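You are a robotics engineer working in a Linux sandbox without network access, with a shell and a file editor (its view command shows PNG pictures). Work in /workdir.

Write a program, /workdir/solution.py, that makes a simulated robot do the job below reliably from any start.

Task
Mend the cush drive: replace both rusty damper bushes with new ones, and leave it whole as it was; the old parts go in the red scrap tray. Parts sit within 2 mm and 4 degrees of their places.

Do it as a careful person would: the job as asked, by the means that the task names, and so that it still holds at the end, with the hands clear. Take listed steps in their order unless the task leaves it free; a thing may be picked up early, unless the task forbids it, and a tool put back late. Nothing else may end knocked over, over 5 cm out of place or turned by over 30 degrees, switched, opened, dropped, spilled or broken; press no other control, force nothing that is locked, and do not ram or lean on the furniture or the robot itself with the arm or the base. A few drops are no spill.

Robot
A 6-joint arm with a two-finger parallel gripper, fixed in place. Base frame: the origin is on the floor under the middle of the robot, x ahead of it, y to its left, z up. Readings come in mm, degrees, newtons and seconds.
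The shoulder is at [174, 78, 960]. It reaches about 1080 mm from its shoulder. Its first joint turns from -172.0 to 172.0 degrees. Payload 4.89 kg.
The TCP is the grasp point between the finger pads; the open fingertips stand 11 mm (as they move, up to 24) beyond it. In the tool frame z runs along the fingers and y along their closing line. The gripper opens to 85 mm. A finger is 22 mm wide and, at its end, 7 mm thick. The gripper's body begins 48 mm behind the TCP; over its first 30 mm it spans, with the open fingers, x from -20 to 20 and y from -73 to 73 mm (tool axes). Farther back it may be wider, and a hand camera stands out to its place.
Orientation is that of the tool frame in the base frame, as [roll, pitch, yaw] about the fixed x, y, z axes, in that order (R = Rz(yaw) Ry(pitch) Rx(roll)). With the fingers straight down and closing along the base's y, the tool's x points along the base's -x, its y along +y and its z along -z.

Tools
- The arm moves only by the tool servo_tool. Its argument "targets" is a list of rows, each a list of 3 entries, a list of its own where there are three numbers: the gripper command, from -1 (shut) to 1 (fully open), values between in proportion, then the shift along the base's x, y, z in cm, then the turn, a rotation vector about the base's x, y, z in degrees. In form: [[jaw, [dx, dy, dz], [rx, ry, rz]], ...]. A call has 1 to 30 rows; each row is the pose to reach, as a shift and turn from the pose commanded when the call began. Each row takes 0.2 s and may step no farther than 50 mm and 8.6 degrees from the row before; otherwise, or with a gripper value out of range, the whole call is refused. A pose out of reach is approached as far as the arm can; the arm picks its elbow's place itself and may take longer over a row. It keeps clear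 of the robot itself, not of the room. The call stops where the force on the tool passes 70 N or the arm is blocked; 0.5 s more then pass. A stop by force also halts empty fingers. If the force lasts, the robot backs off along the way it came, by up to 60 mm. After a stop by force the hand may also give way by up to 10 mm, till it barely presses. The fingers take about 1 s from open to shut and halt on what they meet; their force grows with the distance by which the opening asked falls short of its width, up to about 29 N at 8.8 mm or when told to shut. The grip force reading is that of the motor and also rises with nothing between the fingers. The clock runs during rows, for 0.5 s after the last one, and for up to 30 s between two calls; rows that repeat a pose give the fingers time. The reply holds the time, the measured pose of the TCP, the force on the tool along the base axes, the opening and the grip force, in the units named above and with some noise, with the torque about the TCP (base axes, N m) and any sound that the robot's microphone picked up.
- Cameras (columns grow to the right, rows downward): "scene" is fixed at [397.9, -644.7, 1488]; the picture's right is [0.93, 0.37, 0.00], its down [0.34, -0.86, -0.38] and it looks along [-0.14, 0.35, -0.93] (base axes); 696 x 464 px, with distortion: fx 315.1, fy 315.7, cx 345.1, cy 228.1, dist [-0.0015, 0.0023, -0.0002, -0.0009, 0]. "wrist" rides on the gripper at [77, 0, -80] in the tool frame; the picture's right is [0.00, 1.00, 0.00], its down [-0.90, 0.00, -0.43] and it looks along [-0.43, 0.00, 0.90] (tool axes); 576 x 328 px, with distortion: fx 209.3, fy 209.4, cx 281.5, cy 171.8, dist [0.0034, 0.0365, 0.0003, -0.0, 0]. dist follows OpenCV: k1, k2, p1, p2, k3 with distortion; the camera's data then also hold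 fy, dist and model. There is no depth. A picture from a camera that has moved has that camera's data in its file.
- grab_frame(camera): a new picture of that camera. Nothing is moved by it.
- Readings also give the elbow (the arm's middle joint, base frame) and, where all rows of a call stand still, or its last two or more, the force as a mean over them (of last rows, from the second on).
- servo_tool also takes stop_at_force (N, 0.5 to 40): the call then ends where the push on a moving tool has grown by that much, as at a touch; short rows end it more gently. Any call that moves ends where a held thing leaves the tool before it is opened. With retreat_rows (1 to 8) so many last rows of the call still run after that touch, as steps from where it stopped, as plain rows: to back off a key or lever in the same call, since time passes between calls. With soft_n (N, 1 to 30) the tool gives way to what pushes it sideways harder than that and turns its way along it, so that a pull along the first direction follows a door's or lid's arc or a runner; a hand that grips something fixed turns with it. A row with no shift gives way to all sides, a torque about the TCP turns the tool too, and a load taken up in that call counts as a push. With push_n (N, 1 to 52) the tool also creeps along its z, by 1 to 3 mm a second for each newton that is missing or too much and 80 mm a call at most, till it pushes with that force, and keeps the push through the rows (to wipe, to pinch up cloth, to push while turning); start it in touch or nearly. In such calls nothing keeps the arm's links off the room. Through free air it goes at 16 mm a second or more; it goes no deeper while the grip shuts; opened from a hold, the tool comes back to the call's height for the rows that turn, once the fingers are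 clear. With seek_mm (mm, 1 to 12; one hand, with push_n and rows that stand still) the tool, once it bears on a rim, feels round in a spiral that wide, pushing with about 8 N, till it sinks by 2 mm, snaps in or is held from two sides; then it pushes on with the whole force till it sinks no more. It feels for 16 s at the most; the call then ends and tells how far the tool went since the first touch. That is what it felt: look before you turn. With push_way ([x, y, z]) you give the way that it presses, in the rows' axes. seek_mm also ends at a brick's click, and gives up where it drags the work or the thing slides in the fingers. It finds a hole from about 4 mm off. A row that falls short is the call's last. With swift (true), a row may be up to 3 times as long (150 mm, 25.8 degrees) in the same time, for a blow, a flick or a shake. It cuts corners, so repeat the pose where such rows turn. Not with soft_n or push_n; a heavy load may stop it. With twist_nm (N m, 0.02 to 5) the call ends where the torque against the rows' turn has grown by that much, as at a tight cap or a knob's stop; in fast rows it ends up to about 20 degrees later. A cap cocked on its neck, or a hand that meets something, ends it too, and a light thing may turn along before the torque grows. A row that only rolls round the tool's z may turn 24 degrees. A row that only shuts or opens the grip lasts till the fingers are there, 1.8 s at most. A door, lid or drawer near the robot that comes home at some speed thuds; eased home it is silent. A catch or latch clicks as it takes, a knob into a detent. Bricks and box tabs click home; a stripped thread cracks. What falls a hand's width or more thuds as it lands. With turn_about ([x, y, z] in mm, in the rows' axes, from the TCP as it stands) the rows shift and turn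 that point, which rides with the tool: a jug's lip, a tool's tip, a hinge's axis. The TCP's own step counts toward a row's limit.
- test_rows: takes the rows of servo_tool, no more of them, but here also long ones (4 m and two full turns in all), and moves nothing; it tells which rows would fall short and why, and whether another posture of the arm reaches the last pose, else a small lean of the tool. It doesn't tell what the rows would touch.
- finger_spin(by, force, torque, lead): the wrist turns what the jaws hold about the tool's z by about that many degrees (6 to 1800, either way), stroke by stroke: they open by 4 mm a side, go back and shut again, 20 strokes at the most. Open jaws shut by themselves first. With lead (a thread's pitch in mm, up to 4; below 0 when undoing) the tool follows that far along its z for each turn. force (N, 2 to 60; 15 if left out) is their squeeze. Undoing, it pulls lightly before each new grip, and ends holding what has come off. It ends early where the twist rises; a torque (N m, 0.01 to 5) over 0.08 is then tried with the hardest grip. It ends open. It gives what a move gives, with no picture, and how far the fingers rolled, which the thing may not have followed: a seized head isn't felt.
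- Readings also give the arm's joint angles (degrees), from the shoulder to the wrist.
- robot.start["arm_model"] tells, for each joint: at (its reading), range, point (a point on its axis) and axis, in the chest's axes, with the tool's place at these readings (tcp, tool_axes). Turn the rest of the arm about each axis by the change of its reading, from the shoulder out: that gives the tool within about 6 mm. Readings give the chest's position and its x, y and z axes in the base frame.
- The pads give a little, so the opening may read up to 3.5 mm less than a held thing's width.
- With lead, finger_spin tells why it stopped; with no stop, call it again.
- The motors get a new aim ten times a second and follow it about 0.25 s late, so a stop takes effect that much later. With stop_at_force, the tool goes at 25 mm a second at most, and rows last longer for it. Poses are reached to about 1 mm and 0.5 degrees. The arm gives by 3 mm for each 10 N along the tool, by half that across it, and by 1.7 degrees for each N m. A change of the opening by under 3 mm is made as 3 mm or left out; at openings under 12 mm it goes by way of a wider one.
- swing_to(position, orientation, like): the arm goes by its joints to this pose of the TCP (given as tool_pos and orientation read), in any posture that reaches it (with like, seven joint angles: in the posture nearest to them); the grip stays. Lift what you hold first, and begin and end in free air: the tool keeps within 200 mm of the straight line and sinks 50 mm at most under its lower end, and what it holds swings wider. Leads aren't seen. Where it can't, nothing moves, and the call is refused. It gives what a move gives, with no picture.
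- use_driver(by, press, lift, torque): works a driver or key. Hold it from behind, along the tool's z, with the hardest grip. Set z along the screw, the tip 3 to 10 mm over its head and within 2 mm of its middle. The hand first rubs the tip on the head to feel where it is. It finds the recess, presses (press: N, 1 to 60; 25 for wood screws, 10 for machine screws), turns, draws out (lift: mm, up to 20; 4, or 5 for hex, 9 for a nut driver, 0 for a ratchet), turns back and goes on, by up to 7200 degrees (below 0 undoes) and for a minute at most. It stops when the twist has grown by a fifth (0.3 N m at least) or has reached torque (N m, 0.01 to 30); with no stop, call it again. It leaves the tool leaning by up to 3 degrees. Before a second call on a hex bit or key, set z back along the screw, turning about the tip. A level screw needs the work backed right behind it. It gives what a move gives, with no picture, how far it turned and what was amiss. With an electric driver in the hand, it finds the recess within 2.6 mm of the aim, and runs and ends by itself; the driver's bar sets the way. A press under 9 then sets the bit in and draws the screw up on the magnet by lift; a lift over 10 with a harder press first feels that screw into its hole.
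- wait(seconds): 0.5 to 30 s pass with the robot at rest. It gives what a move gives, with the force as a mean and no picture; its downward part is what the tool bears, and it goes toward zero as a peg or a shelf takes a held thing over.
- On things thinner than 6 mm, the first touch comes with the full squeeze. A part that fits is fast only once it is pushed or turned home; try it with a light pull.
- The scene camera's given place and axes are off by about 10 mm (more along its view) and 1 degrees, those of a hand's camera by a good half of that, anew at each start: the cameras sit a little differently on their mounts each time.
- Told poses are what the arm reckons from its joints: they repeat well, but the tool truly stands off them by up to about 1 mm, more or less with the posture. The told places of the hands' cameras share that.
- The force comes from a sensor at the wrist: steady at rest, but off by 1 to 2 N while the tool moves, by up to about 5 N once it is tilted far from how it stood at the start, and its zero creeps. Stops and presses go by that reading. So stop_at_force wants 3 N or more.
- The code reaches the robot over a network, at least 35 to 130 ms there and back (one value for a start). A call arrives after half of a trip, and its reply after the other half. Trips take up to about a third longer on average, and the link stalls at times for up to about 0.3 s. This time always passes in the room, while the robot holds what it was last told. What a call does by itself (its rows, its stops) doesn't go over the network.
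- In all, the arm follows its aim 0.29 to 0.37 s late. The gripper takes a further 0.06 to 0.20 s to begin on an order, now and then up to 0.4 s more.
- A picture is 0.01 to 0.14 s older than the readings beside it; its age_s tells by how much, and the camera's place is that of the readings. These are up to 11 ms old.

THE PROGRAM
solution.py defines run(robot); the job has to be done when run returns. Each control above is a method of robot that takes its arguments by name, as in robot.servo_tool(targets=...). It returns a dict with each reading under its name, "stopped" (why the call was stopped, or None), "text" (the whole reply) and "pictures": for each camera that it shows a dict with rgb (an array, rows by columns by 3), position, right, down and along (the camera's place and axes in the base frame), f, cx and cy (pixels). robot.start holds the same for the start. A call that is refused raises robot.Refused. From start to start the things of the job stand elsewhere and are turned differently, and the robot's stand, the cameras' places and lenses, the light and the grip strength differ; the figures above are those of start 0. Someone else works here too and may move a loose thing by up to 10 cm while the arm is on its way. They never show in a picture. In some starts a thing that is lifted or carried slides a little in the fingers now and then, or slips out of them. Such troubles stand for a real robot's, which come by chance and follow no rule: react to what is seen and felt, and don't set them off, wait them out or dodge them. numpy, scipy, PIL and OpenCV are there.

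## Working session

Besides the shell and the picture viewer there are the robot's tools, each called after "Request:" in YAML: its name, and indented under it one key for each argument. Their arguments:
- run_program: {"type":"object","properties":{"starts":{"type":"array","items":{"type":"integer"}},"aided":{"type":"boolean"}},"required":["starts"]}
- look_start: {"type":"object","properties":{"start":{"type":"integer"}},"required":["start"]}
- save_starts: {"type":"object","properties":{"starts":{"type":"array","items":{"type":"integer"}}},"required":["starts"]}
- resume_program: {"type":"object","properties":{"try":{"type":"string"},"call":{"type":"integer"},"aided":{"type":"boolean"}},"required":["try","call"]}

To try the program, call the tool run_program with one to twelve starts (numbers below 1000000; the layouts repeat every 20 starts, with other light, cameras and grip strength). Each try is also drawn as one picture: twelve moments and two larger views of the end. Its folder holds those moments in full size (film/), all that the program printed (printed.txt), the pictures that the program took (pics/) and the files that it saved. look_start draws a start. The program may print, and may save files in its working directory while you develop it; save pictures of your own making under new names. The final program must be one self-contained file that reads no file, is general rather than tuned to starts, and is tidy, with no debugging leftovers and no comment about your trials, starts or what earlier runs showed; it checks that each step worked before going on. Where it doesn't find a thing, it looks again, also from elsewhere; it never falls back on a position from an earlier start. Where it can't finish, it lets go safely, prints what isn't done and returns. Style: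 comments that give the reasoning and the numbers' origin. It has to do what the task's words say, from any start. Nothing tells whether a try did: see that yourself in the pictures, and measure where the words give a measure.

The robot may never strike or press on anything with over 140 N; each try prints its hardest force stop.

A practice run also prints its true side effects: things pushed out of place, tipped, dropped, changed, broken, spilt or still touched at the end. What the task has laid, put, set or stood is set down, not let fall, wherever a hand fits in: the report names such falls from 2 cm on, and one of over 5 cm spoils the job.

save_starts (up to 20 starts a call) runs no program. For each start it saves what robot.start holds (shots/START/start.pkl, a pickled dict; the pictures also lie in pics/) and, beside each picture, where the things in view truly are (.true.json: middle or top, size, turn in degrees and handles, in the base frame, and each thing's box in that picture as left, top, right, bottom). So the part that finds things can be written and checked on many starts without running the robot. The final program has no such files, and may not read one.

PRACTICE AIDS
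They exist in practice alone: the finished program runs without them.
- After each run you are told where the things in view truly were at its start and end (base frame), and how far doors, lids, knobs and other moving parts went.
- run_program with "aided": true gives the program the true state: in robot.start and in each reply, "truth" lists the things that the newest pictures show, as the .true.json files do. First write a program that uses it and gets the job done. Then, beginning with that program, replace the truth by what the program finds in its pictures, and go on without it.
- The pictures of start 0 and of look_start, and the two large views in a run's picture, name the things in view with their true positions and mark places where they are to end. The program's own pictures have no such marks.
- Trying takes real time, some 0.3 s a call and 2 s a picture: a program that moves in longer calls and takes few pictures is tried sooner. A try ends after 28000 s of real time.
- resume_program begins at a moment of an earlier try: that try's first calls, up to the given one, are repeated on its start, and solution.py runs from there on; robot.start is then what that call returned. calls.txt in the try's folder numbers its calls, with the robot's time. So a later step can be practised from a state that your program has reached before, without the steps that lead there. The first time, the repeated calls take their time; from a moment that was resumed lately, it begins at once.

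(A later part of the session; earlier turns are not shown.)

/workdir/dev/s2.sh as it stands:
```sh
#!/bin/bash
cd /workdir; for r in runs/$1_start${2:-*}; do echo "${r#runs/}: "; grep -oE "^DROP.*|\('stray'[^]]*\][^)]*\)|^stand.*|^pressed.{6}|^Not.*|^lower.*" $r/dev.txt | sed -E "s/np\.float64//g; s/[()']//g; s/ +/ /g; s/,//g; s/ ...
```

Request:
run_program:
  starts: [33,34,36,37,38,39]
  aided: true

```text
start 33: the program ran to its end; ended at 391 s after 206 calls; force stops 0; side effects: none; picture: runs/036_start33/film.png
truly, at the start (base frame, mm): damper bush middle [875.0, 37.0, 755.0], turned -146.0 degrees; damper bush middle [896.0, -167.0, 755.0], turned -35.0 degrees; sprocket carrier middle [735.0, 210.0, 829.0], turned -90.0 degrees; cush scrap top [742.0, -86.0, 744.0], turned -21.0 degrees; red scrap tray middle [742.0, -86.0, 753.0], turned -21.0 degrees
truly, at the end (base frame, mm): sprocket carrier middle [735.0, 210.0, 829.0], turned -90.0 degrees; rusty damper bush middle [717.0, -84.0, 759.0], turned -55.0 degrees; rusty damper bush middle [765.0, -91.0, 759.0], turned -53.0 degrees; cush scrap top [742.0, -86.0, 744.0], turned -21.0 degrees; steel plate middle [668.0, 418.0, 750.0], turned -69.0 degrees; pressure plate middle [812.0, 418.0, 760.0], turned -80.0 degrees; plate rest middle [740.0, 488.0, 744.0], turned -90.0 degrees; red scrap tray middle [742.0, -86.0, 753.0], turned -21.0 degrees; cush drive leaflet middle [1070.0, 31.0, 873.0], turned -81.0 degrees; steel plate middle [668.0, 558.0, 750.0], turned -83.0 degrees; steel plate middle [812.0, 558.0, 750.0], turned -55.0 degrees
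Done 391.1

start 34: the program ran to its end; ended at 697 s after 350 calls; force stops 0; side effects: none; picture: runs/036_start34/film.png
truly, at the start (base frame, mm): damper bush middle [717.0, 181.0, 755.0], turned 176.0 degrees; damper bush middle [663.0, 81.0, 755.0], turned -147.0 degrees; damper bush middle [605.0, 280.0, 807.0], turned -90.0 degrees; sprocket carrier middle [635.0, 310.0, 829.0], turned -90.0 degrees; cush scrap top [704.0, -123.0, 744.0], turned -57.0 degrees; red scrap tray middle [704.0, -123.0, 753.0], turned -57.0 degrees
truly, at the end (base frame, mm): sprocket carrier middle [635.0, 310.0, 829.0], turned -90.0 degrees; rusty damper bush middle [691.0, -124.0, 760.0], turned 79.0 degrees; rusty damper bush middle [727.0, -130.0, 759.0], turned -53.0 degrees; cush scrap top [704.0, -123.0, 744.0], turned -57.0 degrees; steel plate middle [568.0, 518.0, 750.0], turned -69.0 degrees; pressure plate middle [712.0, 518.0, 760.0], turned -80.0 degrees; plate rest middle [640.0, 588.0, 744.0], turned -90.0 degrees; cush drive leaflet middle [952.0, 226.0, 873.0], turned -83.0 degrees; steel plate middle [568.0, 658.0, 750.0], turned -83.0 degrees; steel plate middle [712.0, 658.0, 750.0], turned -55.0 degrees
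Done 696.8

start 36: the program ran to its end; ended at 402 s after 209 calls; force stops 0; side effects: none; picture: runs/036_start36/film.png
truly, at the start (base frame, mm): damper bush middle [235.0, -777.0, 755.0], turned -12.0 degrees; damper bush middle [242.0, -637.0, 755.0], turned 70.0 degrees; sprocket carrier middle [410.0, -685.0, 829.0], turned 180.0 degrees; cush scrap top [55.0, -665.0, 744.0], turned 180.0 degrees
truly, at the end (base frame, mm): sprocket carrier middle [410.0, -685.0, 829.0], turned 179.0 degrees; rusty damper bush middle [56.0, -641.0, 759.0], turned -136.0 degrees; rusty damper bush middle [56.0, -691.0, 759.0], turned -135.0 degrees; cush scrap top [55.0, -665.0, 744.0], turned -180.0 degrees; steel plate middle [618.0, -618.0, 750.0], turned -159.0 degrees; pressure plate middle [618.0, -762.0, 760.0], turned -170.0 degrees; cush drive leaflet middle [314.0, -955.0, 873.0], turned -176.0 degrees; plate rest middle [688.0, -690.0, 744.0], turned -180.0 degrees; steel plate middle [758.0, -618.0, 750.0], turned -173.0 degrees; steel plate middle [758.0, -762.0, 750.0], turned -145.0 degrees; red scrap tray middle [55.0, -665.0, 753.0], turned -180.0 degrees
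Done 401.6

start 37: the program ran to its end; ended at 502 s after 255 calls; force stops 0; side effects: none; picture: runs/036_start37/film.png
truly, at the start (base frame, mm): damper bush middle [457.0, -322.0, 755.0], turned 63.0 degrees; damper bush middle [534.0, -330.0, 755.0], turned 129.0 degrees; sprocket carrier middle [668.0, -159.0, 829.0], turned -135.0 degrees; rusty damper bush middle [668.0, -117.0, 807.0], turned -135.0 degrees; cush scrap top [430.0, -445.0, 744.0], turned 48.0 degrees; steel plate middle [768.0, 35.0, 750.0], turned -114.0 degrees
truly, at the end (base frame, mm): sprocket carrier middle [668.0, -159.0, 829.0], turned -135.0 degrees; rusty damper bush middle [414.0, -425.0, 759.0], turned -97.0 degrees; rusty damper bush middle [444.0, -462.0, 759.0], turned -95.0 degrees; cush scrap top [430.0, -445.0, 744.0], turned 48.0 degrees; steel plate middle [768.0, 35.0, 750.0], turned -114.0 degrees; pressure plate middle [870.0, -66.0, 760.0], turned -125.0 degrees; plate rest middle [868.0, 34.0, 744.0], turned -135.0 degrees; cush drive leaflet middle [796.0, -466.0, 873.0], turned -148.0 degrees; steel plate middle [867.0, 134.0, 750.0], turned -128.0 degrees; steel plate middle [969.0, 33.0, 750.0], turned -100.0 degrees; red scrap tray middle [430.0, -445.0, 753.0], turned 48.0 degrees
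Done 501.9

start 38: the program ran to its end; ended at 739 s after 395 calls; force stops 0; side effects: none; picture: runs/036_start38/film.png
truly, at the start (base frame, mm): damper bush middle [617.0, 39.0, 755.0], turned -104.0 degrees; damper bush middle [637.0, 164.0, 755.0], turned -174.0 degrees; sprocket carrier middle [535.0, 310.0, 829.0], turned -90.0 degrees; cush scrap top [490.0, 123.0, 744.0], turned 54.0 degrees; steel plate middle [468.0, 518.0, 750.0], turned -69.0 degrees; plate rest middle [540.0, 588.0, 744.0], turned -90.0 degrees; steel plate middle [468.0, 658.0, 750.0], turned -83.0 degrees; pressure plate middle [612.0, 518.0, 760.0], turned -80.0 degrees
truly, at the end (base frame, mm): sprocket carrier middle [535.0, 310.0, 829.0], turned -90.0 degrees; rusty damper bush middle [514.0, 131.0, 759.0], turned -29.0 degrees; rusty damper bush middle [467.0, 117.0, 759.0], turned -70.0 degrees; cush scrap top [490.0, 123.0, 744.0], turned 54.0 degrees; red scrap tray middle [490.0, 123.0, 753.0], turned 54.0 degrees; steel plate middle [468.0, 518.0, 750.0], turned -69.0 degrees; pressure plate middle [612.0, 518.0, 760.0], turned -80.0 degrees; plate rest middle [540.0, 588.0, 744.0], turned -90.0 degrees; cush drive leaflet middle [878.0, 154.0, 873.0], turned -77.0 degrees; steel plate middle [468.0, 658.0, 750.0], turned -83.0 degrees; steel plate middle [612.0, 658.0, 750.0], turned -55.0 degrees
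SLIP carry 32.0 call 94 [-30.  30. 143.] from [-30.  30.  83.]
SLIP carry 32.0 call 198 [  3. -46. 147.] from [  3. -46.  94.]
Done 738.6

start 39: the program ran to its end; ended at 463 s after 254 calls; force stops 0; side effects: none; picture: runs/036_start39/film.png
truly, at the start (base frame, mm): damper bush middle [695.0, -7.0, 755.0], turned 150.0 degrees; damper bush middle [697.0, 87.0, 755.0], turned 42.0 degrees; damper bush middle [555.0, 280.0, 807.0], turned -90.0 degrees; sprocket carrier middle [585.0, 310.0, 829.0], turned -90.0 degrees; cush scrap top [553.0, 135.0, 744.0], turned -51.0 degrees
truly, at the end (base frame, mm): damper bush middle [555.0, 281.0, 807.0], turned -90.0 degrees; sprocket carrier middle [585.0, 310.0, 829.0], turned -90.0 degrees; rusty damper bush middle [575.0, 140.0, 759.0], turned -30.0 degrees; rusty damper bush middle [529.0, 127.0, 759.0], turned -40.0 degrees; cush scrap top [553.0, 135.0, 744.0], turned -50.0 degrees; red scrap tray middle [553.0, 135.0, 753.0], turned -50.0 degrees; steel plate middle [518.0, 518.0, 750.0], turned -69.0 degrees; pressure plate middle [662.0, 518.0, 760.0], turned -80.0 degrees; plate rest middle [590.0, 588.0, 744.0], turned -90.0 degrees; cush drive leaflet middle [900.0, 209.0, 873.0], turned -96.0 degrees; steel plate middle [518.0, 658.0, 750.0], turned -83.0 degrees; steel plate middle [662.0, 658.0, 750.0], turned -55.0 degrees
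Done 462.8
```

```bash
cd /workdir; dev/s2.sh 036
```

```text
036_start33: 
lower [-0.3 0. 0.7];lower [ 0.5 -0.3 0.2];lower [0.2 0.1 4.8];pressed 0.570;pressed 0.670;
036_start34: 
lower [-0. 0.1 0.3];
  DROP 32.0 [-30. 30. 142.] [scrap_bush];stray 0.31 0.0 [609.4 273.9 835.1] 24 -48;lower [-0.3 -0.1 -0. ];
  DROP 32.0 [ 30. -50. 142.] [scrap_bush];lower [0.3 0.2 0.1];stray 0.55 0.87 [680.9 309.8 819.2] 63 -58;pressed 0.151;
  DROP 32.0 [ 29. -50. 133.] [renew_bush];pressed -3.34;stray 0.31 0.9 [609.8 273.2 835.4] 24 -47;stand [767. 91. 771.] 60.0 -135.0;lower [ 0.1 0.1 -5.3];stray 0.55 0.82 [677.0 184.4 755.5] 89 -57;
  DROP 32.0 [ 30. -30. 159.] [renew_bush];pressed 15.95;stand [521. 169. 771.] 0.0 135.0;lower [0.1 0.4 0.5];stray 0.35 0.91 [657.0 281.3 830.8] 24 159;pressed 0.151;
036_start36: 
lower [ 0.6 -0.1 0.2];lower [-0.4 -0.2 0. ];lower [ 0.5 -0.4 -0.1];pressed 0.420;pressed 0.220;
036_start37: 
lower [ 0.2 0.3 -0.2];lower [ 0.2 0.2 -0.1];lower [-0. 0.1 0. ];
  DROP 32.0 [-43. 1. 171.] [renew_bush];stand [ 602. -291. 771.] 16.325506481005803 -135.0;lower [ 0.3 -0.1 -6. ];stray 0.66 0.98 [621.4 -163.3 836.1] 16 -133;pressed 0.055;pressed 0.155;
036_start38: 
lower [-0. 0.3 0. ];lower [ 0.2 0.3 -0.2];stray 0.3 0.0 [510.8 273.7 835.9] 24 -26;
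  DROP 32.0 [-33. 11. 181.] [scrap_bush];lower [-0.1 0.1 -6.1];stray 0.7 0.79 [502.7 324.5 826.2] 1 -107;pressed 0.279;
  DROP 32.0 [ 5. -17. 172.] [renew_bush];stray 0.55 0.97 [537.7 263.9 818.4] 71 -148;stand [415. 235. 771.] 60.0 135.0;lower [-0.2 0.1 1.5];stray 0.57 0.93 [535.6 265.2 818.8] 68 -136;
  DROP 32.0 [-53. 3. 133.] [renew_bush];pressed -3.82;stray 0.29 0.95 [510.5 275.1 833.6] 23 -37;stand [415. 412. 771.] 1.131905326208418 -134.99999999999997;lower [-0.2 0.3 -6.6];stray 0.56 0.77 [382.5 284.0 754.2] 3 -76;
  DROP 32.0 [-30. 29. 133.] [renew_bush];stand [415. 412. 771.] 0.0 -134.99999999999997;lower [-0.2 0.3 -4. ];stray 0.54 0.97 [495.6 347.5 828.2] 5 -81;pressed -0.12;
036_start39: 
lower [ 0.6 -0.2 -0.4];lower [ 0.1 0. -0.3];
  DROP 32.0 [-30. 30. 181.] [scrap_bush];stray 0.34 0.0 [552.9 286.0 834.1] 17 116;
  DROP 32.0 [-30. 30. 142.] [scrap_bush];stray 0.33 0.0 [553.5 285.4 834.3] 15 109;lower [ 0.7 0.3 -0.3];pressed 0.254;
  DROP 32.0 [-30. 29. 159.] [renew_bush];pressed 0.054;stray 0.3 0.98 [613.0 327.7 829.1] 59 128;
```

Request:
run_program:
  starts: [22,30,40,44,46,47,48,49]
  aided: true

```text
start 22: the program ran to its end; ended at 1152 s after 595 calls; force stops 0; side effects: none; picture: runs/037_start22/film.png
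truly, at the start (base frame, mm): damper bush middle [664.0, 405.0, 755.0], turned 117.0 degrees; damper bush middle [425.0, 568.0, 755.0], turned 94.0 degrees; sprocket carrier middle [301.0, 527.0, 829.0], turned -45.0 degrees; cush scrap top [491.0, 354.0, 744.0], turned 168.0 degrees; steel plate middle [106.0, 626.0, 750.0], turned -24.0 degrees
truly, at the end (base frame, mm): sprocket carrier middle [301.0, 527.0, 829.0], turned -46.0 degrees; rusty damper bush middle [512.0, 365.0, 759.0], turned -6.0 degrees; rusty damper bush middle [477.0, 343.0, 759.0], turned -36.0 degrees; cush scrap top [491.0, 354.0, 744.0], turned 168.0 degrees; steel plate middle [106.0, 626.0, 750.0], turned -24.0 degrees; pressure plate middle [208.0, 728.0, 760.0], turned -35.0 degrees; red scrap tray middle [491.0, 354.0, 753.0], turned 168.0 degrees; plate rest middle [107.0, 727.0, 744.0], turned -45.0 degrees; cush drive leaflet middle [641.0, 671.0, 873.0], turned -49.0 degrees; steel plate middle [7.0, 725.0, 750.0], turned -38.0 degrees; steel plate middle [109.0, 827.0, 750.0], turned -10.0 degrees
SLIP carry 32.0 call 171 [ 64.  11. 132.] from [124.  41.  31.]
SLIP carry 32.0 call 330 [ 364. -122.   75.] from [ 364. -122.   31.]
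Done 1151.8

start 30: the program ran to its end; ended at 543 s after 295 calls; force stops 0; side effects: none; picture: runs/037_start30/film.png
truly, at the start (base frame, mm): damper bush middle [633.0, 623.0, 755.0], turned 49.0 degrees; damper bush middle [337.0, 666.0, 755.0], turned 132.0 degrees; sprocket carrier middle [265.0, 774.0, 829.0], turned -45.0 degrees; cush scrap top [444.0, 576.0, 744.0], turned -126.0 degrees
truly, at the end (base frame, mm): sprocket carrier middle [266.0, 774.0, 829.0], turned -45.0 degrees; rusty damper bush middle [459.0, 596.0, 760.0], turned -34.0 degrees; rusty damper bush middle [432.0, 557.0, 759.0], turned 11.0 degrees; cush scrap top [444.0, 576.0, 744.0], turned -126.0 degrees; steel plate middle [71.0, 874.0, 750.0], turned -24.0 degrees; pressure plate middle [173.0, 976.0, 760.0], turned -35.0 degrees; red scrap tray middle [444.0, 576.0, 753.0], turned -126.0 degrees; plate rest middle [72.0, 974.0, 744.0], turned -45.0 degrees; cush drive leaflet middle [563.0, 924.0, 873.0], turned -36.0 degrees; steel plate middle [-28.0, 973.0, 750.0], turned -38.0 degrees; steel plate middle [74.0, 1075.0, 750.0], turned -10.0 degrees
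Done 543.1

start 40: the program ran to its end; ended at 520 s after 284 calls; force stops 0; side effects: none; picture: runs/037_start40/film.png
truly, at the start (base frame, mm): damper bush middle [167.0, -772.0, 755.0], turned 7.0 degrees; damper bush middle [90.0, -671.0, 755.0], turned -130.0 degrees; sprocket carrier middle [310.0, -685.0, 829.0], turned -180.0 degrees; cush scrap top [-20.0, -795.0, 744.0], turned -19.0 degrees
truly, at the end (base frame, mm): sprocket carrier middle [310.0, -685.0, 829.0], turned -180.0 degrees; rusty damper bush middle [-20.0, -772.0, 759.0], turned -131.0 degrees; rusty damper bush middle [-21.0, -807.0, 759.0], turned -117.0 degrees; cush scrap top [-20.0, -795.0, 744.0], turned -19.0 degrees; steel plate middle [518.0, -618.0, 750.0], turned -159.0 degrees; pressure plate middle [518.0, -762.0, 760.0], turned -170.0 degrees; plate rest middle [588.0, -690.0, 744.0], turned -180.0 degrees; cush drive leaflet middle [157.0, -1021.0, 873.0], turned 175.0 degrees; red scrap tray middle [-20.0, -795.0, 753.0], turned -19.0 degrees; steel plate middle [658.0, -618.0, 750.0], turned -173.0 degrees; steel plate middle [658.0, -762.0, 750.0], turned -145.0 degrees
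Done 519.7

start 44: the program ran to its end; ended at 610 s after 316 calls; force stops 0; side effects: none; picture: runs/037_start44/film.png
truly, at the start (base frame, mm): damper bush middle [822.0, 99.0, 755.0], turned -138.0 degrees; damper bush middle [795.0, -1.0, 755.0], turned 49.0 degrees; damper bush middle [655.0, 180.0, 807.0], turned -90.0 degrees; sprocket carrier middle [685.0, 210.0, 829.0], turned -90.0 degrees; cush scrap top [651.0, -49.0, 744.0], turned 147.0 degrees
truly, at the end (base frame, mm): sprocket carrier middle [685.0, 210.0, 829.0], turned -90.0 degrees; rusty damper bush middle [625.0, -48.0, 759.0], turned -49.0 degrees; rusty damper bush middle [677.0, -53.0, 759.0], turned -50.0 degrees; cush scrap top [651.0, -49.0, 744.0], turned 147.0 degrees; steel plate middle [618.0, 418.0, 750.0], turned -69.0 degrees; pressure plate middle [762.0, 418.0, 760.0], turned -80.0 degrees; red scrap tray middle [651.0, -49.0, 753.0], turned 147.0 degrees; cush drive leaflet middle [973.0, 71.0, 873.0], turned -89.0 degrees; plate rest middle [690.0, 488.0, 744.0], turned -90.0 degrees; steel plate middle [618.0, 558.0, 750.0], turned -83.0 degrees; steel plate middle [762.0, 558.0, 750.0], turned -55.0 degrees
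Done 609.7

start 46: the program ran to its end; ended at 862 s after 425 calls; force stops 0; side effects: cush scrap was pushed out of place; picture: runs/037_start46/film.png
truly, at the start (base frame, mm): damper bush middle [283.0, 500.0, 755.0], turned -175.0 degrees; damper bush middle [639.0, 526.0, 755.0], turned 54.0 degrees; sprocket carrier middle [195.0, 633.0, 829.0], turned -45.0 degrees; cush scrap top [471.0, 424.0, 744.0], turned -46.0 degrees; red scrap tray middle [471.0, 424.0, 753.0], turned -46.0 degrees
truly, at the end (base frame, mm): damper bush middle [316.0, 423.0, 755.0], turned 61.0 degrees; damper bush middle [194.0, 675.0, 807.0], turned -45.0 degrees; damper bush middle [639.0, 526.0, 755.0], turned 54.0 degrees; damper bush middle [194.0, 591.0, 807.0], turned -45.0 degrees; sprocket carrier middle [379.0, 626.0, 767.0], turned -44.0 degrees; rusty damper bush middle [257.0, 522.0, 765.0], turned -30.0 degrees; rusty damper bush middle [269.0, 492.0, 765.0], turned 161.0 degrees; cush scrap top [316.0, 504.0, 766.0], turned 110.0 degrees; red scrap tray middle [313.0, 503.0, 774.0], turned 110.0 degrees; cush drive leaflet middle [465.0, 796.0, 873.0], turned -34.0 degrees
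Not done: changing the bushes, putting the carrier back on; a new bush wouldn't go home. 856.7

start 47: the program ran to its end; ended at 389 s after 215 calls; force stops 0; side effects: none; picture: runs/037_start47/film.png
truly, at the start (base frame, mm): damper bush middle [818.0, 59.0, 755.0], turned 95.0 degrees; damper bush middle [648.0, 161.0, 755.0], turned 66.0 degrees; damper bush middle [705.0, 280.0, 807.0], turned -90.0 degrees; sprocket carrier middle [735.0, 310.0, 829.0], turned -90.0 degrees; cush scrap top [768.0, -58.0, 744.0], turned -92.0 degrees
truly, at the end (base frame, mm): sprocket carrier middle [735.0, 310.0, 829.0], turned -90.0 degrees; rusty damper bush middle [745.0, -56.0, 759.0], turned -50.0 degrees; rusty damper bush middle [792.0, -61.0, 759.0], turned -50.0 degrees; cush scrap top [768.0, -58.0, 744.0], turned -92.0 degrees; steel plate middle [668.0, 518.0, 750.0], turned -69.0 degrees; pressure plate middle [812.0, 518.0, 760.0], turned -80.0 degrees; plate rest middle [740.0, 588.0, 744.0], turned -90.0 degrees; cush drive leaflet middle [1029.0, 117.0, 873.0], turned -91.0 degrees; steel plate middle [668.0, 658.0, 750.0], turned -83.0 degrees; steel plate middle [812.0, 658.0, 750.0], turned -55.0 degrees; red scrap tray middle [768.0, -58.0, 753.0], turned -92.0 degrees
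Done 388.8

start 48: the program ran to its end; ended at 4169 s after 2166 calls; force stops 0; side effects: none; picture: runs/037_start48/film.png
truly, at the start (base frame, mm): damper bush middle [346.0, -611.0, 755.0], turned 117.0 degrees; damper bush middle [238.0, -565.0, 755.0], turned 154.0 degrees; sprocket carrier middle [510.0, -585.0, 829.0], turned -180.0 degrees; cush scrap top [130.0, -600.0, 744.0], turned -1.0 degrees
truly, at the end (base frame, mm): damper bush middle [486.0, -615.0, 821.0], turned -150.0 degrees; damper bush middle [540.0, -614.0, 807.0], turned -180.0 degrees; damper bush middle [481.0, -555.0, 807.0], turned -180.0 degrees; sprocket carrier middle [333.0, -494.0, 767.0], turned 179.0 degrees; rusty damper bush middle [127.0, -576.0, 759.0], turned -134.0 degrees; rusty damper bush middle [132.0, -624.0, 759.0], turned -129.0 degrees; cush scrap top [130.0, -600.0, 744.0], turned -1.0 degrees; pressure plate middle [718.0, -662.0, 760.0], turned -170.0 degrees; steel plate middle [718.0, -518.0, 750.0], turned -159.0 degrees; plate rest middle [788.0, -590.0, 744.0], turned -180.0 degrees; cush drive leaflet middle [377.0, -875.0, 873.0], turned -171.0 degrees; steel plate middle [858.0, -662.0, 750.0], turned -145.0 degrees; steel plate middle [858.0, -518.0, 750.0], turned -173.0 degrees
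Not done: changing the bushes, putting the carrier back on; a new bush wouldn't go home. 4164.5

start 49: the program ran to its end; ended at 1764 s after 873 calls; force stops 1, the hardest at 70 N; side effects: cush bush on the floor; picture: runs/037_start49/film.png
truly, at the start (base frame, mm): damper bush middle [793.0, 16.0, 755.0], turned 118.0 degrees; damper bush middle [830.0, -202.0, 755.0], turned -159.0 degrees; damper bush middle [605.0, 180.0, 807.0], turned -90.0 degrees; sprocket carrier middle [635.0, 210.0, 829.0], turned -90.0 degrees; cush scrap top [595.0, 36.0, 744.0], turned 94.0 degrees
truly, at the end (base frame, mm): damper bush middle [793.0, 16.0, 755.0], turned 118.0 degrees; damper bush middle [665.0, 240.0, 807.0], turned -90.0 degrees; damper bush middle [605.0, 181.0, 807.0], turned -90.0 degrees; sprocket carrier middle [719.0, -112.0, 767.0], turned -90.0 degrees; rusty damper bush middle [572.0, 34.0, 759.0], turned -44.0 degrees; rusty damper bush middle [617.0, 36.0, 759.0], turned -39.0 degrees; cush scrap top [595.0, 35.0, 744.0], turned 94.0 degrees; steel plate middle [568.0, 418.0, 750.0], turned -69.0 degrees; pressure plate middle [712.0, 418.0, 760.0], turned -80.0 degrees; red scrap tray middle [595.0, 35.0, 753.0], turned 94.0 degrees; plate rest middle [640.0, 488.0, 744.0], turned -90.0 degrees; steel plate middle [568.0, 558.0, 750.0], turned -83.0 degrees; cush drive leaflet middle [952.0, 114.0, 873.0], turned -88.0 degrees; steel plate middle [712.0, 558.0, 750.0], turned -55.0 degrees
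Not done: changing the bushes, putting the carrier back on; the arm was stopped on its way: stopped in row 4: the force on the tool passed its limit at 70 N (the readings are from after the stop); the commanded pose is now the measured one. 1757.8
```

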